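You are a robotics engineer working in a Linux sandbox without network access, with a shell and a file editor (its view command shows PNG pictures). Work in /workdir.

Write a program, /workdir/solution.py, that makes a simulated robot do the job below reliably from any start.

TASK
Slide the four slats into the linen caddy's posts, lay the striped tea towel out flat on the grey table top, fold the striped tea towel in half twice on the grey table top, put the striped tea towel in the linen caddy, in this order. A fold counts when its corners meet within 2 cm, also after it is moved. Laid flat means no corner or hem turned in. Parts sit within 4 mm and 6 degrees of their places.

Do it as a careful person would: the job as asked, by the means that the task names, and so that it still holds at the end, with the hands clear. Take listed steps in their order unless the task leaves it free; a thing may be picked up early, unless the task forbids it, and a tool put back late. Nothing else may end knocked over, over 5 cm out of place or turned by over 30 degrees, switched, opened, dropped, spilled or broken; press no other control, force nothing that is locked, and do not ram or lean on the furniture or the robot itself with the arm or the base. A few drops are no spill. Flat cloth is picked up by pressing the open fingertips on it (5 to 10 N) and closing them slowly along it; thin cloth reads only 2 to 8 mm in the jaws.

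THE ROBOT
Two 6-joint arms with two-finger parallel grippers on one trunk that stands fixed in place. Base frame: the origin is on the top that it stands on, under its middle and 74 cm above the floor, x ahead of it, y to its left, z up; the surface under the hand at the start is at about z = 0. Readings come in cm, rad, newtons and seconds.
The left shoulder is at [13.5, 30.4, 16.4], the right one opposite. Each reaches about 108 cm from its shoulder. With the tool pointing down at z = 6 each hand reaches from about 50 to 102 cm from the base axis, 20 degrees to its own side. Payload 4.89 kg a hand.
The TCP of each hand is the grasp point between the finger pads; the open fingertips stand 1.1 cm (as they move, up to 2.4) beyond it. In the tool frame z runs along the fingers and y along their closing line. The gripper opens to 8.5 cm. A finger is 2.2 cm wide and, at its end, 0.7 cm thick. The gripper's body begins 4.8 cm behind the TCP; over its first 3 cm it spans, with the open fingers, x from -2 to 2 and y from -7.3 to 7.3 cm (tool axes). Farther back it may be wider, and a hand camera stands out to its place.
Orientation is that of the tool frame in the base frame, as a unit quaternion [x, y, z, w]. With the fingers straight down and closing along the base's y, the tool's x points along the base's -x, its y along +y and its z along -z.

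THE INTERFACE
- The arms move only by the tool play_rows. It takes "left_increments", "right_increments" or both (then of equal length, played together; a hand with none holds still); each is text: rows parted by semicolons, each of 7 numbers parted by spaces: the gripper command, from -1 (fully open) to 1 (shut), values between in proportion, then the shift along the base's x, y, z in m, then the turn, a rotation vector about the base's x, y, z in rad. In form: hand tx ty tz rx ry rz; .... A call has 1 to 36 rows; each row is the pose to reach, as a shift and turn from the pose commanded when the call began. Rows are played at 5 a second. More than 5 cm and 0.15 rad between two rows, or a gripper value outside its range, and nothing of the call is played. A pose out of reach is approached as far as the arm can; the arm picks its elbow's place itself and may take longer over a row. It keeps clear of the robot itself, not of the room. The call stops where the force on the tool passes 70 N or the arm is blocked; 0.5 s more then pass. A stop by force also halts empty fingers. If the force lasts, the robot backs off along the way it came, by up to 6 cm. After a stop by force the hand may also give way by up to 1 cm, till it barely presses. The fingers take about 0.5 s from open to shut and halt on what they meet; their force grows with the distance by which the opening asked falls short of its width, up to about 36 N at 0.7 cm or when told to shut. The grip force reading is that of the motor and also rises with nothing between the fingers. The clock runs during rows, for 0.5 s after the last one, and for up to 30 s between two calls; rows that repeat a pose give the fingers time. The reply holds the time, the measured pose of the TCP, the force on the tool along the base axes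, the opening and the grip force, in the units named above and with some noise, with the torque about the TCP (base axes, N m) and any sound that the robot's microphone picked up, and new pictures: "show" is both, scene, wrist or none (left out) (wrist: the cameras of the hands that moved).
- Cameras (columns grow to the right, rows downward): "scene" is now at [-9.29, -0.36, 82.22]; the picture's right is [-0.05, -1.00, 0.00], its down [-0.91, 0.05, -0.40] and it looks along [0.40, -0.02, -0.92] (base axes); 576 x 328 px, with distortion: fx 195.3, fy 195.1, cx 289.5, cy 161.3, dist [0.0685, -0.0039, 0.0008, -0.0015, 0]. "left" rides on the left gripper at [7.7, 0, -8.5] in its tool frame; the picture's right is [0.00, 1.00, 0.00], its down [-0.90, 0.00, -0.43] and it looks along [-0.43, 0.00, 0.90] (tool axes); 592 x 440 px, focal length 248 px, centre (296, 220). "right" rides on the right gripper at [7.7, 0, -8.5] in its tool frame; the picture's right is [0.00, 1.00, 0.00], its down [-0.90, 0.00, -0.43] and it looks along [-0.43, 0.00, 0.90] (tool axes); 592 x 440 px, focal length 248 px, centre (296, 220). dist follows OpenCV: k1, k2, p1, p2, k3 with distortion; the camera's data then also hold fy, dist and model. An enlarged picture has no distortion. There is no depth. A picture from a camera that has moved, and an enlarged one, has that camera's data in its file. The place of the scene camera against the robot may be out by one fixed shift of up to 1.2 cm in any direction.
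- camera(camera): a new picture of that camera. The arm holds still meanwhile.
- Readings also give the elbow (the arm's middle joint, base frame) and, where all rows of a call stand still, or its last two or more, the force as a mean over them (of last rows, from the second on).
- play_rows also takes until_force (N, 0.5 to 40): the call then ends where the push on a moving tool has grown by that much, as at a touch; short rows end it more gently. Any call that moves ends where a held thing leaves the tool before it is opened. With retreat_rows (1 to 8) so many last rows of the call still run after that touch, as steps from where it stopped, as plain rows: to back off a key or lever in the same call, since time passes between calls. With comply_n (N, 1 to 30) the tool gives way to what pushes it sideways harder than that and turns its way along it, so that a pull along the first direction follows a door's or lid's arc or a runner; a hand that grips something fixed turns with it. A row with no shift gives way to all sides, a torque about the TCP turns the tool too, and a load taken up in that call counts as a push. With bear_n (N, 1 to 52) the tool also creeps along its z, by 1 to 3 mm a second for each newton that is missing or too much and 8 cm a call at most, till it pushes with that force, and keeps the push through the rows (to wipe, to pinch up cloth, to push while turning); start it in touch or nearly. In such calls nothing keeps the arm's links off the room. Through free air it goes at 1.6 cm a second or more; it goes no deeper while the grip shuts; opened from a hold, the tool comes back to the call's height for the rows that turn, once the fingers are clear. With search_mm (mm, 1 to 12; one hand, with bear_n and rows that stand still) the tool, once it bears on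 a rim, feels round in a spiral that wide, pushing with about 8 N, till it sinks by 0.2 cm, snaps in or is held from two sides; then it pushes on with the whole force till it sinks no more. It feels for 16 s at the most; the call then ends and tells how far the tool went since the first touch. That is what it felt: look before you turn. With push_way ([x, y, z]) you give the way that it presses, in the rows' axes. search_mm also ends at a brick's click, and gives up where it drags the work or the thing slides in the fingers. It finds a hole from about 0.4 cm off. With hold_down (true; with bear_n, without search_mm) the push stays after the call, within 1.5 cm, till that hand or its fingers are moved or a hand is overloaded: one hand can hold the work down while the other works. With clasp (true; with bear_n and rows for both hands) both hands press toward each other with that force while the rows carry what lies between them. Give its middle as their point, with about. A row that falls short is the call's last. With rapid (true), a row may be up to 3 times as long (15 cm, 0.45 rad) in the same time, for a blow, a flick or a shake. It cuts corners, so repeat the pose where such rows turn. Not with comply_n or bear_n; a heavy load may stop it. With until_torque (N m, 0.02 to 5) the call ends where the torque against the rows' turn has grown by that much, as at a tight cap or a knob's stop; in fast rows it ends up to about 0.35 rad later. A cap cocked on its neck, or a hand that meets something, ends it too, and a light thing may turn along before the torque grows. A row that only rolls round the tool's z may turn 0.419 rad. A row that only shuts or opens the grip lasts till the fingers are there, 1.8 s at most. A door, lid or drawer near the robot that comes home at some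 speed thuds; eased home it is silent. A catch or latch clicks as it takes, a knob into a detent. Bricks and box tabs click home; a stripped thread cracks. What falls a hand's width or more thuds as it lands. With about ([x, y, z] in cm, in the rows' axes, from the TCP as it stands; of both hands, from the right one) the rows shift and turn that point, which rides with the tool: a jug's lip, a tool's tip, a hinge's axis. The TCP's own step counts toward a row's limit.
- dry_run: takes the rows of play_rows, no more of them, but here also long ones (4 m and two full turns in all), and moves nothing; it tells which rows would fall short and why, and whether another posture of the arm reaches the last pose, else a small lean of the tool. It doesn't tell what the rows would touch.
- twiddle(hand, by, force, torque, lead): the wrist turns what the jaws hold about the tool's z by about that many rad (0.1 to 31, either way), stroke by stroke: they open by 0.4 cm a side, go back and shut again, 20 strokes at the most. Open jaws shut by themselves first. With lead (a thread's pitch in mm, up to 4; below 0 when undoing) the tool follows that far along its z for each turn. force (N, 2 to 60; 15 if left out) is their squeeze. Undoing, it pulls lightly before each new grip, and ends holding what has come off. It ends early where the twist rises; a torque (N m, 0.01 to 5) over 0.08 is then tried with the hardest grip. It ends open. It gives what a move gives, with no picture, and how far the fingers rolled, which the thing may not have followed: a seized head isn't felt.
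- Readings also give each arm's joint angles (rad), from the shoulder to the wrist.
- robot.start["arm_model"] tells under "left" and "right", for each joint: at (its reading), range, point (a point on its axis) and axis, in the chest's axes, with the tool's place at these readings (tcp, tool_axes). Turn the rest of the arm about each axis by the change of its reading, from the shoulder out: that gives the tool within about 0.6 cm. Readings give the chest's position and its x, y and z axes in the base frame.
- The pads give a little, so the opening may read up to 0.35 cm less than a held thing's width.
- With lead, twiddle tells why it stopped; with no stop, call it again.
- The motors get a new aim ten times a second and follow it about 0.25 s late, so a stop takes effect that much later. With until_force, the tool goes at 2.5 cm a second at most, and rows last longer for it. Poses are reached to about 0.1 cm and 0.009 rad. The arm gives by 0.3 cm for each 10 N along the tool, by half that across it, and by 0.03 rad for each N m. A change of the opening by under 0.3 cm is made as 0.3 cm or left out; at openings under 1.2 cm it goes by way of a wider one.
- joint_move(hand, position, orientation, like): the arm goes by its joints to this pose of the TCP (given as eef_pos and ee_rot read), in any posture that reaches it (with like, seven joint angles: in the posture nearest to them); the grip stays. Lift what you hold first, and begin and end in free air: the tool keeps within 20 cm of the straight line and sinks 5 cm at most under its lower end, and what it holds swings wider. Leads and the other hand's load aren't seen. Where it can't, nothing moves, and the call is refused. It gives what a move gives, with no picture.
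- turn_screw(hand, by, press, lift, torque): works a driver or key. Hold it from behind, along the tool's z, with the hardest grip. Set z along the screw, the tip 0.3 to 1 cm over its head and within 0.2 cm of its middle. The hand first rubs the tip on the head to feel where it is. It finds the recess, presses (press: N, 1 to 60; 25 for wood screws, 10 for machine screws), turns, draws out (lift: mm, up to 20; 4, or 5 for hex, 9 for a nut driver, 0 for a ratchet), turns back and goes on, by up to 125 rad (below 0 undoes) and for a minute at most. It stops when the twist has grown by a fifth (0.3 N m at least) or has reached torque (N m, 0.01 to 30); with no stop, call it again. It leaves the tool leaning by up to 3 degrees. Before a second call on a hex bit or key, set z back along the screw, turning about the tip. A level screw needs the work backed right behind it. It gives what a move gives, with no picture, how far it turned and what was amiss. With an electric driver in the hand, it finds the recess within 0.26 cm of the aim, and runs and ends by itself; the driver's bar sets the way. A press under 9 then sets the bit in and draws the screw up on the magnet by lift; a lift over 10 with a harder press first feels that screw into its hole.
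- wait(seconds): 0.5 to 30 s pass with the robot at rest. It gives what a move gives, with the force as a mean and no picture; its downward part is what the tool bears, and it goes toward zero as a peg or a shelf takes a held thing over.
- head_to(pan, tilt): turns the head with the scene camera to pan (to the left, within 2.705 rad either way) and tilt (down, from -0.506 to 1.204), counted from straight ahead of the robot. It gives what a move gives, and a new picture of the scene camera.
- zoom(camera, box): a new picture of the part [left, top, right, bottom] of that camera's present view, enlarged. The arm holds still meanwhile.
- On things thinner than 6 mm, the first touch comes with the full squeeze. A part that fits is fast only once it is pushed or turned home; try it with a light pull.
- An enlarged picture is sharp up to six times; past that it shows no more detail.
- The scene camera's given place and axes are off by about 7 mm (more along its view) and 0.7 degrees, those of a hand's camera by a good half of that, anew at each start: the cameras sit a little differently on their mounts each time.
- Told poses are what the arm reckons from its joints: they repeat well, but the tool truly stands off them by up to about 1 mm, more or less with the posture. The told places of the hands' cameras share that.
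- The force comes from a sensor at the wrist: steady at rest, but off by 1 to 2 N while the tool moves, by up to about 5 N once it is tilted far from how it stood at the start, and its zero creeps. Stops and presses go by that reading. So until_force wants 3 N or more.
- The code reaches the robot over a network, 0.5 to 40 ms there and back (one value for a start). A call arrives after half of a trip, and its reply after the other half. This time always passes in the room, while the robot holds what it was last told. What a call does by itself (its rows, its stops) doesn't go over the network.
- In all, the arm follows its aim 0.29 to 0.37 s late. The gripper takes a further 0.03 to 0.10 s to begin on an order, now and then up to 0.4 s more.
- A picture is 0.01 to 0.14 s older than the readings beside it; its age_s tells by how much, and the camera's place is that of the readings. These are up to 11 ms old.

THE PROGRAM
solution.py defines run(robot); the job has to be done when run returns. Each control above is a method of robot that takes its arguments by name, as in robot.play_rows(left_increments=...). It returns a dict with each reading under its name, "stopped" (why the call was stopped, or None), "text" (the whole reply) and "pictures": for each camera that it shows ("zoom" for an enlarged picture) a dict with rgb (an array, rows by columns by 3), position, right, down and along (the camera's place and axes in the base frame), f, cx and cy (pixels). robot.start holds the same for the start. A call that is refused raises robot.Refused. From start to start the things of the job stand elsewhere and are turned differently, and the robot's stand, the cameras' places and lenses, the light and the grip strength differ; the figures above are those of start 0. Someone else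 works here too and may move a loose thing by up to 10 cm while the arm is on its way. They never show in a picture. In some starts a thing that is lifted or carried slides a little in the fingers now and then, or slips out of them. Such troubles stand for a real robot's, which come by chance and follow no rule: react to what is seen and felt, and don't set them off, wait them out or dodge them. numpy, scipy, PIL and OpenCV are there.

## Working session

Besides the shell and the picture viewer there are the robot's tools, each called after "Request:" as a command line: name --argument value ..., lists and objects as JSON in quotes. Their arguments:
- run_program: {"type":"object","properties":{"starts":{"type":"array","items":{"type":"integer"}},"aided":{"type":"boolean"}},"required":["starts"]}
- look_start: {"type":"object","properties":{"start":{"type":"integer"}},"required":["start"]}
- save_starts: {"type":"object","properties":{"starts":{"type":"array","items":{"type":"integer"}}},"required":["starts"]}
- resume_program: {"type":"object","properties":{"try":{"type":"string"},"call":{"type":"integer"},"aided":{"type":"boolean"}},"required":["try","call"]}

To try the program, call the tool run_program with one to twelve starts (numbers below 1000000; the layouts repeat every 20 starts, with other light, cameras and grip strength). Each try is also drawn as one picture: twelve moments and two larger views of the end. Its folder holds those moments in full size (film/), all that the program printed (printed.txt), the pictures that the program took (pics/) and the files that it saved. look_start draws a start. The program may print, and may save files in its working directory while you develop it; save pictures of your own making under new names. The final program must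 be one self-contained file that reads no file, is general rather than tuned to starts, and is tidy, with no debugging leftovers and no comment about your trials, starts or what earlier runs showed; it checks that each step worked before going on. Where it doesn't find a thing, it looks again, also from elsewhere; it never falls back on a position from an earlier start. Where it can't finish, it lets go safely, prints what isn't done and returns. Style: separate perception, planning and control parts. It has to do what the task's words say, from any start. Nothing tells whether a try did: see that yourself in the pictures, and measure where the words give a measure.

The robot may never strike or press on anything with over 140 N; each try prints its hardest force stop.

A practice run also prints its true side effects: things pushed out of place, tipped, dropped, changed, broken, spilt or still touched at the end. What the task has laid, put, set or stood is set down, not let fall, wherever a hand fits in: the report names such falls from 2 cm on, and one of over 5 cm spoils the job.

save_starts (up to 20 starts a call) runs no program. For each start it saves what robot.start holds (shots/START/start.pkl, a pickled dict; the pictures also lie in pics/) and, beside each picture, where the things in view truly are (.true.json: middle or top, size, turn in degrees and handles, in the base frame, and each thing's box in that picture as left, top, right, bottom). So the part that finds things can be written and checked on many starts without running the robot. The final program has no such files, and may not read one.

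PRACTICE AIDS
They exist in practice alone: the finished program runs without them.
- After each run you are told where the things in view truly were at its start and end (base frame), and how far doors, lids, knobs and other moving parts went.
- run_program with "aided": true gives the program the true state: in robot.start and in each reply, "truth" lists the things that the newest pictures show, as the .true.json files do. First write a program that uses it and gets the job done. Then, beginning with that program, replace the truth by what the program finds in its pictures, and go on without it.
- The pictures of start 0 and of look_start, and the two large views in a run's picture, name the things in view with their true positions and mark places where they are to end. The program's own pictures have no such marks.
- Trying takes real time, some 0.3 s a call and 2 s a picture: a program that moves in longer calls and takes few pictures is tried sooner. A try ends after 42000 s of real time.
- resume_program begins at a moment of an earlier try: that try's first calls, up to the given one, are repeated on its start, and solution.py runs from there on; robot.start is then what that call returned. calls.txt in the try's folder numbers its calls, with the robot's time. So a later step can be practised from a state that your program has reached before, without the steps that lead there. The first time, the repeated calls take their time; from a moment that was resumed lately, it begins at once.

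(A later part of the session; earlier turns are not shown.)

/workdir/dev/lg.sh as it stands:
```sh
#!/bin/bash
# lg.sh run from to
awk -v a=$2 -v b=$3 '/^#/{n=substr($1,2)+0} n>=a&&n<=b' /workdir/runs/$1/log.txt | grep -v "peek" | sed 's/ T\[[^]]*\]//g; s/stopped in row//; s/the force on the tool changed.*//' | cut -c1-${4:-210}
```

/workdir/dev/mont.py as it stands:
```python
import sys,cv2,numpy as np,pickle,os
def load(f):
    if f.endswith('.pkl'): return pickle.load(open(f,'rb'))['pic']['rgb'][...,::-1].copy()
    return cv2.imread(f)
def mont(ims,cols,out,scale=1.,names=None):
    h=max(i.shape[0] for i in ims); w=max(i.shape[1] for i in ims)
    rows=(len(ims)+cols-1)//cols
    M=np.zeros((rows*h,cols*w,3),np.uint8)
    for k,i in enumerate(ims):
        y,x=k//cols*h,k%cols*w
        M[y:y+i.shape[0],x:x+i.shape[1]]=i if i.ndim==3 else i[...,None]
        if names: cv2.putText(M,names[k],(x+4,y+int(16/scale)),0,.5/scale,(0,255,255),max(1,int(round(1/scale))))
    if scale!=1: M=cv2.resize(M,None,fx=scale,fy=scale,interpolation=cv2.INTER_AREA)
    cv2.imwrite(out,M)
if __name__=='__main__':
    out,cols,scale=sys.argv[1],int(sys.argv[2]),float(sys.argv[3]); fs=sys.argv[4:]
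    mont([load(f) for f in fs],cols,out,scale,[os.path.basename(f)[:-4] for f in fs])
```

```bash
cd /workdir; cat src/30_rigid.py
```

```text
# ======================================================================================
# Perception: the caddy and the slats
# ======================================================================================

TONE_STEP = {WARMTH: 0.35, GREENNESS: 0.08}


def caddy_blocks():
    """The caddy as blocks (low corner, high corner): its floor, and four slotted posts."""
    blocks = [[[*-CADDY_HALF, 0.0], [*CADDY_HALF, CADDY_FLOOR]]]
    inner, deep = -POST_HALF, -POST_HALF - SLOT_DEPTH
    post = np.array([[[inner, inner], [POST_HALF, POST_HALF]],
                     [[deep, SLOT_HALF], [inner, POST_HALF]], [[deep, inner], [inner, -SLOT_HALF]],
                     [[SLOT_HALF, deep], [POST_HALF, inner]], [[inner, deep], [-SLOT_HALF, inner]]])
    for signs in itertools.product((-1, 1), repeat=2):
        for low, high in np.sort((post + POST_PLACE) * signs, axis=1):
            blocks.append([[*low, CADDY_FLOOR], [*high, POST_TOP]])
    return np.array(blocks)


@dataclass(frozen=True)
class Body:
    """A rigid thing that is made of blocks, with the tone that tells it from its background."""
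    blocks: np.ndarray
    pose: Pose
    tone: int

    def at(self, pose):
        return replace(self, pose=pose)

    def corners(self):
        low, high = self.blocks[:, 0].min(0), self.blocks[:, 1].max(0)
        return self.pose.outward(list(itertools.product(*zip(low, high))))

    def gap(self, points):
        """How near the nearest of these points comes to the body."""
        points = self.pose.inward(points)[:, None]
        outside = np.maximum(self.blocks[:, 0] - points, points - self.blocks[:, 1])
        return float(outside.max(axis=-1).min())

    def crosses(self, starts, ends):
        """Which of these stretches pass through the body."""
        starts = self.pose.inward(starts)[:, None]
        ways = self.pose.inward(ends).reshape(-1, 1, 3) - starts
        ways = np.where(np.abs(ways) < 1e-9, 1e-9, ways)
        a, b = (self.blocks[:, 0] - starts) / ways, (self.blocks[:, 1] - starts) / ways
        enter, leave = np.minimum(a, b).max(-1), np.maximum(a, b).min(-1)
        return np.any((enter < leave) & (leave > 0) & (enter < 1), axis=1)


def caddy_body(pose):
    return Body(caddy_blocks(), pose, WARMTH)


def slat_body(length, pose):
    """A slat; its frame lies at its middle, with x along it and y through it."""
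    half = np.array([length, SLAT_THICKNESS, SLAT_HEIGHT]) / 2
    return Body(np.array([[-half, half]]), pose, GREENNESS)


def slat_length(slat):
    return float(2 * slat.blocks[0, 1, 0])


def outline(body, eye, others, clear):
    """Points of the outline, with tangents and normals, that have so much clear space behind them."""
    local_eye = body.pose.inward(eye)
    points, tangents, normals = [], [], []
    for (low, high), axis, a, b in itertools.product(body.blocks, range(3), (-1, 1), (-1, 1)):
        tangent, first, second = np.roll(np.eye(3), -axis, axis=0)
        faces = a * first + b * second
        middle = (low + high) / 2 + faces * ((high - low) / 2 - EDGE_RADIUS)
        sight = local_eye - middle
        if (a * first @ sight > 0) == (b * second @ sight > 0):
            continue
        normal = unit(np.cross(tangent, sight))
        normal *= np.sign(normal @ faces)
        reach = max((high - low)[axis] / 2 - 0.22, 0.0)
        count = int(np.ceil(6 * np.sqrt(reach))) + 1
        for along in np.linspace(-reach, reach, count):
            points.append(middle + along * tangent + EDGE_RADIUS * normal)
            tangents.append(tangent)
            normals.append(normal)
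    points, tangents, normals = np.array(points), np.array(tangents), np.array(normals)
    beside = body.pose.outward(points + 0.12 * normals)
    onward = unit(beside - eye)
    free = beside[:, 2] > 0.3
    for thing in (body, *others):
        free &= ~thing.crosses(beside + onward * (clear if thing.tone == body.tone else 0.0), eye)
    return points[free], tangents[free], normals[free]


@dataclass(frozen=True)
class EdgeMatches:
    """Points of a body's outline, and where a picture shows the edge that belongs to each."""
    view: View
    points: np.ndarray
    pixels: np.ndarray
    across: np.ndarray
    expected: int

    def errors(self, pose, correction=None):
        view = self.view if correction is None else self.view.remounted(correction)
        return np.sum((view.pixels(pose.outward(self.points)) - self.pixels) * self.across, axis=1)


def match_edges(view, body, reach, others=(), by_tone=False):
    """Look within so many pixels of the outline for the end of the body's tone, or for any edge."""
    points, tangents, normals = outline(body, view.camera.place, others, 20.0 if by_tone else 0.5)
    if not len(points):
        return EdgeMatches(view, points, points[:, :2], points[:, :2], 0)
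    pixels = view.pixels(body.pose.outward(points))
    along = unit(view.pixels(body.pose.outward(points + 0.1 * tangents)) - pixels)
    across = along[:, ::-1] * [1, -1]
    outside = view.pixels(body.pose.outward(points + 0.1 * normals)) - pixels
    across *= np.sign(np.sum(across * outside, axis=1, keepdims=True))
    steps = np.arange(-reach - 2, reach + 2.1, 0.5)
    line = pixels[:, None] + steps[:, None] * across[:, None]
    profile = np.mean([view.colours(line + k * along[:, None]) for k in (-1.5, 0, 1.5)], axis=0)
    if by_tone:
        tone = tones(profile)[..., body.tone] / TONE_STEP[body.tone]
        tone = np.minimum(tone, tone.min(axis=1, keepdims=True) + 1.0)
        strength = -ndimage.gaussian_filter1d(tone, 2.0, axis=1, order=1) / 0.04
    else:
        strength = np.linalg.norm(ndimage.gaussian_filter1d(profile, 1.2, axis=1, order=1), axis=2) / 2.5
    inner = strength[:, 1:-1]
    peaks = np.where((inner > strength[:, :-2]) & (inner >= strength[:, 2:]), inner, 0.0)
    scores = peaks * np.exp(-0.5 * (steps[1:-1] / reach) ** 2) * (np.abs(steps[1:-1]) <= reach)
    rows, best = np.arange(len(points)), np.argmax(scores, axis=1) + 1
    before, top, after = (strength[rows, best + k] for k in (-1, 0, 1))
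    offsets = steps[best] + 0.25 * (after - before) / np.maximum(2 * top - before - after, 1e-6)
    shown = view.shows(pixels, reach + 3)
    found = shown & (scores.max(axis=1) > 1.0)
    pixels = pixels + offsets[:, None] * across
    return EdgeMatches(view, points[found], pixels[found], across[found], int(shown.sum()))


ON_TABLE = np.array([3.0, 3.0, 1e-4, 1e-5, 1e-5, 0.3])
NEARLY_ON_TABLE = np.array([3.0, 3.0, 0.5, 0.005, 0.005, 0.3])
ANY_WAY = np.array([0.5, 0.5, 0.5, 0.1, 0.05, 0.05])


@dataclass(frozen=True)
class Fit:
    body: Body
    matches: list

    @property
    def agreement(self):
        """The share of the outline that lies on an edge."""
        close = sum(np.sum(np.abs(each.errors(self.body.pose)) < 1.3) for each in self.matches)
        return float(close) / max(sum(each.expected for each in self.matches), 12)


def fit_body(views, body, freedom, others=(), reach=12):
    """Move a body, as far as its six freedoms suggest, until its outline lies on the pictures' edges."""
    first = body.pose
    change = np.zeros(6)
    for reach, by_tone in ((reach, True), (5, True), (2.5, False), (2, False)):
        matches = [match_edges(view, body, reach, others, by_tone) for view in views]

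        def errors(guess):
            return np.concatenate([*(each.errors(first.nudged(guess * freedom)) for each in matches), 0.5 * guess])

        if sum(len(each.points) for each in matches) >= 12:
            change = least_squares(errors, change, loss="cauchy", f_scale=reach / 4).x
        body = body.at(first.nudged(change * freedom))
    return Fit(body, matches)


def calibrate(sightings, caddy):
    """The correction of a hand camera's mount that makes its views of the caddy agree."""
    spread = np.array([0.4, 0.4, 0.4, 0.007, 0.007, 0.007])

    def placed(guess):
        return caddy.pose.nudged([guess[6], guess[7], 0.0, 0.0, 0.0, guess[8] * 0.05])

    def errors(guess):
        seen = [m.errors(placed(guess), guess[:6] * spread) + guess[9] for m in sightings]
        return np.concatenate([*seen, 0.5 * guess[:6]])

    guess = least_squares(errors, np.zeros(10), loss="soft_l1").x
    guess = least_squares(errors, guess, loss="cauchy", f_scale=0.6).x
    return guess[:6] * spread, caddy.at(placed(guess)), float(np.median(np.abs(errors(guess))))


def oblong(half, angle, cell, size):
    """A mask of a turned rectangle in the middle of a square of cells."""
    offsets = (np.moveaxis(np.indices((size, size)), 0, -1) - size // 2) * cell
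    along = direction(angle)
    return (np.abs(offsets @ along) < half[0]) & (np.abs(offsets @ left_of(along)) < half[1])


def spot_caddy(view):
    """Find the caddy roughly, as a wooden rectangle with table all round it."""
    grid = Grid((0.0, -60.0), (90.0, 70.0), 0.5)
    rgb, seen = view.from_above(grid, CADDY_FLOOR)
    wood = np.clip((tones_against_table(rgb, seen)[..., WARMTH] - 0.1) / 0.2, 0, 1)
    wood = np.where(seen, wood, 0.3).astype(np.float32)
    best_score, best = 0.55, None
    for angle in np.radians(np.arange(-90, 90, 1.5)):
        inside, whole = (oblong(CADDY_HALF + rim, angle, grid.cell, 91) for rim in (0.0, 1.7))
        band = inside & ~oblong(CADDY_HALF - 2.0, angle, grid.cell, 91)
        around = whole & ~inside
        pattern = 0.5 * (inside / inside.sum() + band / band.sum()) - around / around.sum()
        scores = cv2.filter2D(wood, -1, pattern.astype(np.float32))
        cell = np.unravel_index(np.argmax(scores), scores.shape)
        if scores[cell] > best_score:
            best_score, best = scores[cell], Pose(at_height(grid.places(cell)), spin(angle))
    return best and caddy_body(best)


def slat_colour(rgb):
    """How much each pixel looks like a slat, from -1 to 1; glare bleaches their green to white."""
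    tone = cv2.GaussianBlur(tones_against_table(rgb), (0, 0), 0.7)
    green = np.where(tone[..., WARMTH] > -0.25, np.clip((tone[..., GREENNESS] - 0.02) / 0.012, -1, 1), -1.0)
    return np.where(rgb[..., 1] > 246, np.where(rgb[..., 2] > 222, 1.0, -1.0), green).astype(np.float32)


def spot_green(view):
    """The middle and the direction of each patch that has the colour of the slats."""
    grid = Grid((10.0, -50.0), (80.0, 70.0), 0.4)
    rgb, seen = view.from_above(grid, SLAT_TOP / 2)
    tone = tones_against_table(rgb, seen)
    green = ndimage.binary_opening(seen & (tone[..., GREENNESS] > 0.032) & (tone[..., WARMTH] > -0.18))
    labels, count = ndimage.label(ndimage.binary_dilation(green, iterations=3))
    patches = [grid.places(np.argwhere(green & (labels == k + 1))) for k in range(count)]
    return [(patch.mean(axis=0), heading(main_axis(patch))) for patch in patches if len(patch) > 60]


class SlatEvidence:
    """The green in several pictures that the slats known so far don't account for."""

    def __init__(self, views, known):
        self.views = views
        self.maps = [slat_colour(view.rgb) for view in views]
        for slat in known:
            self.discount(slat)

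    def discount(self, slat):
        for view, green in zip(self.views, self.maps):
            hull = cv2.convexHull(view.pixels(slat.corners()).round().astype(np.int32))
            cv2.fillConvexPoly(green, hull, 0.0)
            cv2.polylines(green, [hull], True, 0.0, 3)

    def at(self, points):
        return np.array([ndimage.map_coordinates(green, np.moveaxis(view.pixels(points), -1, 0)[::-1], order=0)
                         for view, green in zip(self.views, self.maps)])

    def lumps(self, middle):
        """The connected parts of space that are green from every side, the largest first."""
        grid = Grid(tuple(middle[:2] - 26), tuple(middle[:2] + 26), 0.3)
        points = np.array([grid.points(z) for z in np.arange(0.3, 11.5, 0.4)])
        green = self.at(points)
        labels, _ = ndimage.label((green.min(axis=0) >= 0) & (green.sum(axis=0) > 1.2), np.ones((3, 3, 3)))
        sizes = np.bincount(labels.ravel())[1:]
        return [points[labels == k + 1] for k in np.argsort(-sizes)[:5] if sizes[k] > 150]

    def cover(self, slat, places, turns):
        """For each pose, the green area that the slat would cover, less the area that isn't green."""
        half = slat.blocks[0, 1]
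        rim = [(y, z) for y in (-1, 1) for z in np.linspace(-0.85, 0.85, 6)] + [(0, -1), (0, 1)]
        skin = np.array([(x, *rim[k * 5 % len(rim)]) for k, x in enumerate(np.linspace(-1, 1, 16 * len(rim)))])
        on_face = np.abs(skin[:, 1]) == 1
        points = places[:, None] + (skin * half) @ turns.inv().as_matrix()
        total = 0.0
        for view, green in zip(self.views, self.at(points)):
            sight = np.abs(turns.inv().apply(unit(places - view.camera.place)))
            total += green[:, on_face].mean(axis=1) * sight[:, 1] * half[2]
            total += green[:, ~on_face].mean(axis=1) * sight[:, 2] * half[1]
        return total * half[0]

    def best_cover(self, lump, length, standing):
        """Search at random, ever more narrowly, for the pose in which a slat covers this lump best."""
        axis, middle = main_axis(lump), (lump.min(axis=0) + lump.max(axis=0)) / 2
        mean = np.r_[middle, heading(axis), -np.arcsin(axis[2]), 0.0]
        spread = np.array([1.0, 1.0, 1.0, 0.04, 0.06, 1.2])
        if standing:
            mean[[2, 4]], spread[[2, 4, 5]] = (SLAT_TOP - SLAT_HEIGHT / 2, 0.0), 0.0
        slat, chance = slat_body(length, None), np.random.default_rng(0)
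        guesses = mean + spread * chance.normal(size=(100 if standing else 900, 6))
        for _ in range(8 if standing else 20):
            scores = self.cover(slat, guesses[:, :3], Rotation.from_euler("ZYX", guesses[:, 3:]))
            best = guesses[np.argsort(-scores)[:10]]
            spread *= 0.85
            guesses = np.r_[best, np.tile(best, (12, 1)) + 0.4 * spread * chance.normal(size=(120, 6))]
        best[0, 5] = wrap(best[0, 5], np.pi)
        return scores.max(), slat.at(Pose(best[0, :3], Rotation.from_euler("ZYX", best[0, 3:])))


def find_slats(views, middle, caddy, known, lengths):
    """Find slats of these lengths, standing, leaning or lying, beside the ones that are known."""
    evidence, guesses = SlatEvidence(views, known), []
    for lump in evidence.lumps(middle):
        if np.ptp(lump @ main_axis(lump)) > SHORT_SLAT / 2:
            covers = [[evidence.best_cover(lump, length, standing) for standing in (True, False)]
                      for length in lengths]
            guesses.append([slat for _, slat in max(covers, key=lambda pair: max(score for score, _ in pair))])
    found = []
    for group in guesses:
        others = [caddy, *known, *(other[0] for other in guesses if other is not group)]
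        fit = max((fit_body(views, guess, ANY_WAY, others, 5) for guess in group), key=lambda each: each.agreement)
        if fit.agreement > 0.6 and all(distance(fit.body.pose.place, slat.pose.place) > 1 for slat in found):
            found.append(fit.body)
    return found
```

```bash
cd /workdir; for s in 41 42 52; do echo == $s; cat runs/056_start$s/printed.txt | head -20; grep -n "STAGE\|SETBACK" runs/056_start$s/log.txt | head; done; bash dev/lg.sh 056_start42 28 110 190
```

```text
== 41
Trying a slat again: stopped in row 8 (left hand): the held thing left the tool; the commanded pose is now the measured one
Trying a slat again: stopped in row 20 (left hand): the held thing left the tool; the commanded pose is now the measured one
Trying a slat again: the slat doesn't enter the grooves
Trying a slat again: the slat doesn't enter the grooves
Trying a slat again: the slat doesn't enter the grooves
Trying a slat again: stopped in row 4 (left hand): the held thing left the tool; the commanded pose is now the measured one
Trying a slat again: the slat doesn't enter the grooves
FAILED a pose is out of reach
== 42
Trying a slat again: the slat doesn't enter the grooves
Trying a slat again: the slat doesn't enter the grooves
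FAILED a pose is out of reach
== 52
Trying a slat again: stopped in row 15 (left hand): the held thing left the tool; the commanded pose is now the measured one
Trying a slat again: stopped in row 10 (left hand): the held thing left the tool; the commanded pose is now the measured one
FAILED a pose is out of reach
#28 t=44.1 eck_slats/measure/view_from/travel/move/complete | l [51.82, 12.71, 31.7] y-0.1 F[-0.1, 0.0, 0.5] op2.22 | r [47.96, -42.04, 29.95] y0.0 F[-0.6, 0.4, -0.2] op2.18 
#29 t=45.1 ll/take_stock/check_slats/measure/view_from/rest | l [51.81, 12.74, 31.71] y-0.1 F[0.3, 0.1, 0.2] op2.22 | r [47.99, -42.02, 29.95] y0.0 F[-0.8, 0.5, -0.1] op2.18 
#30 PIC left ll/take_stock/check_slats/measure/view_from/look ([[32.4, -29.8, 0.1], [35.9, -20.3, 0.1], [41.0, -20.1, 0.1], [53.1, -34.0, 0.1]], 0.21, 6.2)
#31 t=48.2 fit_all/take_stock/overview/travel/move/complete | l [58.01, 30.01, 35.98] y-0.1 F[0.2, -0.1, -0.1] op2.22 | r [58.0, -11.96, 36.0] y0.0 F[-0.6, -0.3, -0.6] op2.18 
#32 PIC scene go/fit_all/take_stock/overview/look ([[32.4, -29.8, 0.1], [35.9, -20.3, 0.1], [41.0, -20.1, 0.1], [53.1, -34.0, 0.1]], 0.21, 6.2)
#33 t=51.1 ake_stock/inspect/view_from/travel/move/complete | l [52.78, 12.28, 29.72] y-4.8 F[0.4, 0.4, 0.3] op2.22 | r [48.0, -42.03, 30.03] y0.0 F[-0.1, 0.1, 0.1] op2.18 
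#34 t=52.1 go/fit_all/take_stock/inspect/view_from/rest | l [52.78, 12.23, 29.73] y-4.8 F[0.5, 0.5, 0.0] op2.22 | r [48.02, -42.0, 30.03] y0.0 F[0.0, 0.2, -0.2] op2.18 
#35 PIC left go/fit_all/take_stock/inspect/view_from/look ([[32.4, -29.8, 0.1], [35.9, -20.3, 0.1], [41.0, -20.1, 0.1], [53.1, -34.0, 0.1]], 0.21, 6.2)
#36 t=54.2 ake_stock/inspect/view_from/travel/move/complete | l [54.31, 30.21, 29.71] y-4.8 F[0.3, -0.1, -0.3] op2.22 | r [48.02, -41.99, 30.03] y0.0 F[0.0, -0.1, -0.3] op2.18 
#37 t=55.2 go/fit_all/take_stock/inspect/view_from/rest | l [54.31, 30.18, 29.7] y-4.8 F[0.5, -0.6, 0.0] op2.22 | r [48.02, -41.99, 30.03] y0.0 F[0.1, -0.1, -0.1] op2.18 
#38 PIC left go/fit_all/take_stock/inspect/view_from/look ([[32.4, -29.8, 0.1], [35.9, -20.3, 0.1], [41.0, -20.1, 0.1], [53.1, -34.0, 0.1]], 0.21, 6.2)
#39 t=57.3 ake_stock/inspect/view_from/travel/move/complete | l [55.77, 48.19, 29.7] y-4.8 F[0.2, -0.1, 0.6] op2.22 | r [48.02, -41.99, 30.03] y0.0 F[-0.3, -0.1, -0.2] op2.18 
#40 t=58.4 go/fit_all/take_stock/inspect/view_from/rest | l [55.78, 48.16, 29.69] y-4.8 F[0.5, 0.0, 0.1] op2.22 | r [48.02, -41.99, 30.03] y0.0 F[0.0, 0.1, 0.0] op2.18 
#41 PIC left go/fit_all/take_stock/inspect/view_from/look ([[32.4, -29.8, 0.1], [35.9, -20.3, 0.1], [41.0, -20.1, 0.1], [53.1, -34.0, 0.1]], 0.21, 6.2)
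#42 t=65.7 go/fit_all/advance/approach/travel/move/complete | l [47.76, 23.96, 16.74] y-6.2 F[0.1, -0.3, -0.1] op2.22 
#43 PIC left go/fit_all/advance/approach/look ([[32.4, -29.8, 0.1], [35.9, -20.3, 0.1], [41.0, -20.1, 0.1], [53.1, -34.0, 0.1]], 0.21, 6.2)
#44 t=67.1 go/fit_all/advance/pick/move/complete | l [47.78, 24.03, 9.26] y-6.2 F[-0.5, -0.5, 0.2] op2.22 
#45 t=69.8 go/fit_all/advance/pick/push | l [47.79, 24.03, 4.73] y-6.2 F[-0.2, -0.1, -0.3] op2.22 
#46 t=70.8 go/fit_all/advance/pick/grip | l [47.79, 24.03, 4.72] y-6.2 F[-0.3, -0.3, -0.3] op0.59 
#47 t=72.3 go/fit_all/advance/pick/carry/move/complete | l [47.73, 24.04, 12.12] y-6.2 F[-0.1, -0.3, -0.6] op0.59 
#48 t=76.8 go/fit_all/advance/slide_in/carry/move/complete | l [57.81, 7.71, 12.08] y-89.4 F[-0.1, 0.1, -0.6] op0.59 
#49 PIC left go/fit_all/advance/slide_in/look ([[32.4, -29.8, 0.1], [35.9, -20.3, 0.1], [41.0, -20.1, 0.1], [53.1, -34.0, 0.1]], 0.21, 6.2)
#50 t=77.8 go/fit_all/advance/slide_in/carry/move/complete | l [60.75, 7.69, 12.1] y-89.4 F[-0.4, 0.0, -0.1] op0.59 
#51 t=79.5 go/fit_all/advance/slide_in/find_grooves/push | l [60.77, 7.75, 10.64] y-89.4 F[0.4, -0.4, -0.1] op0.59 
#52 t=80.4 _all/advance/slide_in/find_grooves/move/complete | l [60.79, 7.72, 10.83] y-89.4 F[-0.1, -0.5, -0.2] op0.59 
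#53 t=81.3 advance/slide_in/find_grooves/trim/move/complete | l [60.8, 7.72, 10.82] y-89.4 F[-0.1, -0.6, 0.1] op0.59 
#54 t=82.2 advance/slide_in/find_grooves/trim/move/complete | l [60.84, 7.81, 10.77] y-89.8 F[-0.1, -0.9, -0.5] op0.59 
#55 t=83.1 advance/slide_in/find_grooves/trim/move/complete | l [60.83, 7.69, 10.75] y-89.4 F[0.5, -0.5, -0.1] op0.59 
#56 t=84.6 go/fit_all/advance/slide_in/find_grooves/push | l [60.83, 7.7, 10.31] y-89.4 F[0.4, -0.3, 0.9] op0.59 STOP  5 (left hand): 
#57 t=85.5 dvance/slide_in/find_grooves/shift/move/complete | l [60.84, 7.7, 10.51] y-89.4 F[0.2, -0.4, -0.5] op0.59 
#58 t=86.4 _all/advance/slide_in/find_grooves/move/complete | l [60.83, 7.68, 10.66] y-89.4 F[0.6, -0.2, -0.5] op0.59 
#59 t=87.3 advance/slide_in/find_grooves/trim/move/complete | l [60.96, 7.75, 10.77] y-89.4 F[0.1, -0.4, -0.7] op0.59 
#60 t=88.2 advance/slide_in/find_grooves/trim/move/complete | l [60.88, 7.78, 10.67] y-89.8 F[0.2, -1.0, -0.7] op0.59 
#61 t=89.0 advance/slide_in/find_grooves/trim/move/complete | l [60.91, 7.67, 10.72] y-89.5 F[-0.2, -0.3, -0.5] op0.59 
#62 t=90.5 go/fit_all/advance/slide_in/find_grooves/push | l [60.89, 7.67, 10.33] y-89.5 F[-0.2, 0.2, 1.1] op0.59 STOP  5 (left hand): 
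#63 t=91.4 dvance/slide_in/find_grooves/shift/move/complete | l [60.88, 7.66, 10.5] y-89.5 F[0.1, -0.6, -0.5] op0.59 
#64 t=92.2 _all/advance/slide_in/find_grooves/move/complete | l [60.78, 7.7, 10.7] y-89.5 F[-0.1, -0.1, -1.0] op0.59 
#65 t=93.1 advance/slide_in/find_grooves/trim/move/complete | l [60.67, 7.71, 10.67] y-89.5 F[0.3, 0.0, -0.5] op0.59 
#66 t=94.0 advance/slide_in/find_grooves/trim/move/complete | l [60.75, 7.7, 10.72] y-89.5 F[-0.3, -0.5, -0.3] op0.59 
#67 t=94.9 advance/slide_in/find_grooves/trim/move/complete | l [60.72, 7.79, 10.71] y-89.5 F[-0.2, -0.6, -0.7] op0.59 
#68 t=96.4 go/fit_all/advance/slide_in/find_grooves/push | l [60.75, 7.74, 10.32] y-89.5 F[0.4, -0.1, 0.5] op0.59 STOP  5 (left hand): 
#69 t=97.3 dvance/slide_in/find_grooves/shift/move/complete | l [60.75, 7.75, 10.49] y-89.5 F[0.0, -0.4, -0.4] op0.59 
#70 t=98.2 _all/advance/slide_in/find_grooves/move/complete | l [60.84, 7.73, 10.69] y-89.5 F[-0.1, -0.5, -0.6] op0.59 
#71 t=99.1 advance/slide_in/find_grooves/trim/move/complete | l [60.82, 7.74, 10.66] y-90.0 F[-0.2, -0.6, -1.0] op0.59 
#72 t=100.0 advance/slide_in/find_grooves/trim/move/complete | l [60.82, 7.71, 10.75] y-90.0 F[-0.2, -0.6, -0.5] op0.59 
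#73 t=100.8 advance/slide_in/find_grooves/trim/move/complete | l [60.78, 7.83, 10.73] y-90.0 F[0.1, -0.6, -0.6] op0.59 
#74 t=102.3 go/fit_all/advance/slide_in/find_grooves/push | l [60.78, 7.81, 10.32] y-90.0 F[0.5, -0.7, 0.8] op0.59 STOP  5 (left hand): 
#75 t=103.2 dvance/slide_in/find_grooves/shift/move/complete | l [60.77, 7.8, 10.52] y-90.0 F[0.3, -0.2, -0.9] op0.59 
#76 t=104.1 _all/advance/slide_in/find_grooves/move/complete | l [60.77, 7.79, 10.68] y-89.0 F[0.4, -0.1, -0.7] op0.59 
#77 t=105.0 advance/slide_in/find_grooves/trim/move/complete | l [60.84, 7.76, 10.67] y-89.0 F[0.4, 0.0, -0.8] op0.59 
#78 t=105.8 advance/slide_in/find_grooves/trim/move/complete | l [60.83, 7.67, 10.74] y-89.5 F[0.5, -0.6, -0.8] op0.59 
#79 t=106.7 advance/slide_in/find_grooves/trim/move/complete | l [60.77, 7.79, 10.72] y-89.0 F[0.3, -0.1, -0.3] op0.59 
#80 t=108.1 go/fit_all/advance/slide_in/find_grooves/push | l [60.8, 7.76, 10.32] y-89.0 F[-0.4, -0.7, -0.2] op0.59 STOP  4 (left hand): 
#81 t=109.0 dvance/slide_in/find_grooves/shift/move/complete | l [60.8, 7.79, 10.47] y-89.0 F[0.3, 0.0, -0.4] op0.59 
#82 t=109.9 _all/advance/slide_in/find_grooves/move/complete | l [60.79, 8.1, 10.7] y-89.4 F[0.4, -0.4, -0.8] op0.59 
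#83 t=110.8 advance/slide_in/find_grooves/trim/move/complete | l [60.85, 7.95, 10.64] y-89.5 F[0.1, -0.4, -0.8] op0.59 
#84 t=111.6 advance/slide_in/find_grooves/trim/move/complete | l [60.77, 8.11, 10.75] y-89.5 F[0.0, -0.6, -0.7] op0.59 
#85 t=112.5 advance/slide_in/find_grooves/trim/move/complete | l [60.81, 8.0, 10.7] y-89.5 F[-0.3, 0.0, -0.9] op0.59 
#86 t=114.0 go/fit_all/advance/slide_in/find_grooves/push | l [60.83, 8.02, 10.31] y-89.5 F[0.2, -0.7, 0.7] op0.59 STOP  5 (left hand): 
#87 t=114.8 dvance/slide_in/find_grooves/shift/move/complete | l [60.84, 8.04, 10.5] y-89.5 F[-0.2, -0.5, -1.2] op0.59 
#88 t=115.7 _all/advance/slide_in/find_grooves/move/complete | l [60.85, 7.43, 10.68] y-89.5 F[0.1, 0.1, -0.9] op0.59 
#89 t=116.6 advance/slide_in/find_grooves/trim/move/complete | l [60.85, 7.39, 10.74] y-89.5 F[-0.1, 0.2, -1.0] op0.59 
#90 t=117.5 advance/slide_in/find_grooves/trim/move/complete | l [60.76, 7.44, 10.64] y-89.5 F[0.0, -0.1, -0.6] op0.59 
#91 t=118.4 advance/slide_in/find_grooves/trim/move/complete | l [60.85, 7.41, 10.72] y-89.5 F[-0.1, -0.4, -0.7] op0.59 
#92 t=119.8 go/fit_all/advance/slide_in/find_grooves/push | l [60.83, 7.43, 10.39] y-89.5 F[0.0, -0.3, -0.7] op0.59 STOP  4 (left hand): 
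#93 t=120.6 dvance/slide_in/find_grooves/shift/move/complete | l [60.84, 7.44, 10.56] y-89.5 F[0.1, 0.2, -0.9] op0.59 
#94 t=121.5 _all/advance/slide_in/find_grooves/move/complete | l [61.01, 7.77, 10.73] y-89.5 F[-0.1, -0.6, -0.9] op0.59 
#95 t=122.4 advance/slide_in/find_grooves/trim/move/complete | l [61.01, 7.76, 10.72] y-89.5 F[-0.1, -0.3, -1.0] op0.59 
#96 t=123.3 advance/slide_in/find_grooves/trim/move/complete | l [60.91, 7.69, 10.75] y-89.5 F[0.2, -0.1, -0.6] op0.59 
#97 t=124.2 advance/slide_in/find_grooves/trim/move/complete | l [61.03, 7.77, 10.72] y-89.5 F[0.3, -0.1, -0.5] op0.59 
#98 t=125.8 go/fit_all/advance/slide_in/find_grooves/push | l [61.04, 7.76, 10.29] y-89.5 F[0.3, -0.6, 0.0] op0.59 STOP  5 (left hand): 
#99 t=126.6 dvance/slide_in/find_grooves/shift/move/complete | l [61.03, 7.77, 10.48] y-89.5 F[-0.2, -0.3, -0.9] op0.59 
#100 t=127.5 _all/advance/slide_in/find_grooves/move/complete | l [60.72, 7.73, 10.66] y-89.5 F[0.5, -0.4, -0.7] op0.59 
#101 t=128.4 advance/slide_in/find_grooves/trim/move/complete | l [60.61, 7.77, 10.77] y-89.5 F[0.1, -0.2, -0.7] op0.59 
#102 t=129.3 advance/slide_in/find_grooves/trim/move/complete | l [60.68, 7.73, 10.62] y-89.5 F[0.2, -0.4, -0.5] op0.59 
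#103 t=130.2 advance/slide_in/find_grooves/trim/move/complete | l [60.66, 7.75, 10.78] y-89.5 F[0.4, -0.2, -0.9] op0.59 
#104 t=131.6 go/fit_all/advance/slide_in/find_grooves/push | l [60.69, 7.72, 10.31] y-89.5 F[0.4, 0.0, 0.6] op0.59 STOP  4 (left hand): 
#105 t=132.5 dvance/slide_in/find_grooves/shift/move/complete | l [60.67, 7.76, 10.49] y-89.5 F[0.2, 0.1, -0.4] op0.59 
#106 t=133.4 go/fit_all/let_go/travel/move/complete | r [48.02, -42.0, 30.03] y0.0 F[0.1, -0.1, 0.0] op2.18 
#107 t=136.8 /fit_all/let_go/set_on_floor/carry/move/complete | l [46.8, 7.56, 12.14] y-148.1 F[0.3, -0.2, -0.6] op0.59 
#108 t=141.6 go/fit_all/let_go/set_on_floor/push | l [46.85, 7.55, 4.69] y-148.1 F[0.3, 0.2, 0.9] op0.59 STOP  21 (left hand): 
#109 t=142.7 go/fit_all/let_go/set_on_floor/release/grip | l [46.85, 7.55, 4.68] y-148.1 F[0.3, -0.1, 0.1] op2.18 
#110 t=144.2 it_all/let_go/set_on_floor/release/move/complete | l [46.84, 7.55, 12.99] y-148.1 F[0.0, -0.1, -0.7] op2.18 
```

```bash
cd /workdir; cat dev/lib.py; grep -h "CORR\|CADDY" runs/056_start*/log.txt | cut -c1-200; ls runs/056_start42 | head -30
```

```text
import glob,pickle,json,sys,time,os
for _f in sorted(glob.glob('/workdir/src/*.py')): exec(compile(open(_f).read(),_f,'exec'),globals())
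from mont import mont
np.set_printoptions(precision=3,suppress=True,linewidth=170)
def snap(run,name): return View.of(pickle.load(open(f'/workdir/runs/{run}/snap_{name}.pkl','rb'))['pic'])
def truth0(s): return json.load(open(f'/workdir/shots/{s%20}/pics/000_scene.true.json'))['things']
def drawm(m,pose,s=2):
    im=cv2.resize(m.view.rgb[...,::-1],None,fx=s,fy=s,interpolation=cv2.INTER_CUBIC); e=m.errors(pose)
    for p,q,x in zip(m.view.pixels(pose.outward(m.points)),m.pixels,e):
        cv2.circle(im,tuple(np.round((p+.5)*s-.5).astype(int).tolist()),1,(255,0,0) if abs(x)<1 else (0,0,255),-1)
    return im
def rec(run,name): return pickle.load(open(f'/workdir/runs/{run}/snap_{int(name):03d}.pkl','rb'))
def tagged(run,tag):
    L=open(f'/workdir/runs/{run}/log.txt').read().split('\n')
    return ['%03d'%int(L[i-1].split()[0][1:]) for i,l in enumerate(L) if l.startswith(tag)]
def pics(run,pat=''):
    return ['%03d'%int(l.split()[0][1:]) for l in open(f'/workdir/runs/{run}/log.txt') if ' PIC ' in l and pat in l]
def u8(x,lo=0,hi=1): return np.clip((np.asarray(x,float)-lo)/(hi-lo)*255,0,255).astype(np.uint8)
def room_of(s):
    T=truth0(s); c=[t for t in T if t['name']=='linen caddy'][0]; tb=[t for t in T if 'table' in t['name']][0]
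    return Room(tb['top'][0]+39.5,tb['top'][1]-59.45,caddy_body(Pose(at_height(c['centre']),spin(np.radians(c['yaw']-90)))))
def draw_towel(v,room,truth=None,box=((-46,3),(-2,72)),scale=1.):
    rgb,seen=v.from_above(TOWEL_MAP,CLOTH_TOP); im=rgb[...,::-1].astype(np.uint8).copy(); im[~seen]=0; t=Towel.seen_in(v,room)
    px=lambda p: tuple(int(round(x)) for x in TOWEL_MAP.cells(p)[::-1])
    if t:
        cv2.polylines(im,[np.array([px(p) for p in t.outline])],True,(0,0,255),1)
        for c in t.corners:
            cv2.circle(im,px(c.place),4,(0,255,0) if c.is_true else (255,0,255),1)
            if c.score>0: cv2.line(im,px(c.place),px(c.place+5*c.score*c.hem),(0,200,0),2)
    for th in truth or []:
        for c in th.get('own_corners',[]): cv2.circle(im,px(c),2,(255,0,0),-1)
    a=TOWEL_MAP.cells([room.far+box[0][0],room.right+box[1][0]]).astype(int).clip(0); b=TOWEL_MAP.cells([room.far+box[0][1],room.right+box[1][1]]).astype(int)
    im=im[a[0]:b[0],a[1]:b[1]][::-1,::-1]
    return t,cv2.resize(im,None,fx=scale,fy=scale,interpolation=cv2.INTER_AREA)
CORR left -0.35561383085702936 0.09502041753673726 -0.11991689542911699 -0.0022970306600455536 -0.0063091957571126305 0.005696579833916878
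CORR right -0.0215656161625983 0.2153947577042331 0.4893418893690877 -0.007781536930789886 0.0013481108992891792 0.0028380107662636183
CORR left 0.2713357495303413 0.25519041138821646 -0.5468722536273429 -0.00034758710955562635 0.005624194807513772 -0.0005095814158203598
CORR right 0.3943980667850324 -0.36832303560423335 0.17122983598325986 0.0028038309443021085 0.00016333323874420603 -0.0037695948854470146
CORR left -0.07323303088128462 0.20366317932860586 -0.7019634694215279 -0.004346792955534928 -0.003989067265379374 -0.002832945181762995
CORR right -0.3815401480824119 0.4479282478408602 0.8311725703958169 -0.007715875826879888 0.0009854063505462553 0.0008311965609442212
CADDY 46.76340608358807 7.887224008224152 -1.4521196213422555e-05 -0.020270567976800574
CORR left -0.24130552560204555 0.32507704905667145 0.30480259908777635 -0.0008605168694794215 0.001988119991811562 0.0007470975196211626
CORR right -0.4311754528571318 -0.20686666395100445 -0.09630217731717436 -0.0021715790168764077 0.0042910164318214926 0.003198747953020439
CADDY 53.979829408161976 16.738566880121578 -1.309090133412012e-05 0.0429733316201845
CORR left 0.4358736339876667 0.14568162024240652 -0.15830825521886474 -0.005282390091176135 0.007230838549367047 0.0062160511696433655
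CORR right -0.21483622805962158 0.11170298749472836 0.08596730998654584 -0.0037469698455855913 -0.0009159440498636101 -0.004914231896070281
CADDY 45.04216064817493 7.515213692573657 -5.157309071921614e-05 -0.0006006021017328758
CORR left 0.22512255291886152 0.04987018503668747 -0.17606100091340285 0.0005430030393291195 0.0002244055771030848 0.0010287412430466424
CORR right -0.11640123696141498 -0.00980031162439377 -0.0006392354194993786 0.0015959696922968694 0.008303557464015145 -0.002189948292445781
CADDY 45.59357201648228 7.28378118171981 -1.6291753127848538e-05 -0.003982092996170868
CORR left -0.04975632043697359 0.05070573828817753 -0.08294300111600753 0.0017664474581915732 -0.0013648645415110133 0.0066097834641262
CORR right -0.14879151681325112 -0.07958605882931606 -0.003021825888719036 -0.0034759198244628518 0.003625649475769873 0.0068691881129417645
CADDY 39.607296352474556 7.720082829326668 -3.392808786518433e-05 0.02618119462520014
CORR left 0.6406327080379115 0.7719082116880699 -0.21200752135666157 0.0030685361326636146 -0.007094383075820243 0.002119336017964374
CORR right 0.012007068341400936 0.13084875465356968 0.8712080725599552 -0.006433925012498489 0.0009867120398160771 0.00981632061773526
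CADDY 48.38323349314188 7.809296699552453 -2.492611554956331e-05 0.04242979706930403
CORR left -0.2611593386230226 -0.13885548469706438 0.7279423121737563 0.0011677366420170896 -0.001579340293980263 0.0053242666814975765
CORR right 0.10317280410677915 -0.020150686033165076 0.6946462919530795 -9.846335221129467e-05 0.0009507411262106046 0.0017656918513079037
CADDY 40.233905899501565 7.316071901398241 -3.134554052530474e-05 0.007653901796252082
CORR left -0.16648787262287135 -0.446087177175213 0.3659369263787859 0.005175030676566895 -7.366104537080789e-06 -0.0023164996292659233
CORR right 0.2025842352745488 -0.5174181046039616 -0.034917229338222014 -5.8805219072310914e-05 -0.004411287230833937 -0.00019548165204039944
CORR left 0.11622589734777644 0.25391320531900624 0.415598973145247 -0.002056560626241669 0.0019558886558005014 -0.005248830142084341
CORR right -0.017617437288579108 -0.24145961742630534 -0.3592702761032523 0.0045104018800419775 -0.0020065591973499335 -0.004214212182961069
CADDY 50.49599154186503 7.5206948087850565 -2.5071372069648797e-05 0.00039017240096775004
calls.txt
film
film.png
log.txt
pics
printed.txt
snap_003.pkl
snap_006.pkl
snap_009.pkl
snap_012.pkl
snap_015.pkl
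snap_018.pkl
snap_021.pkl
snap_024.pkl
snap_027.pkl
snap_030.pkl
snap_032.pkl
snap_035.pkl
snap_038.pkl
snap_041.pkl
snap_043.pkl
snap_049.pkl
snap_113.pkl
snap_114.pkl
snap_117.pkl
snap_120.pkl
snap_123.pkl
snap_125.pkl
snap_131.pkl
snap_144.pkl
```

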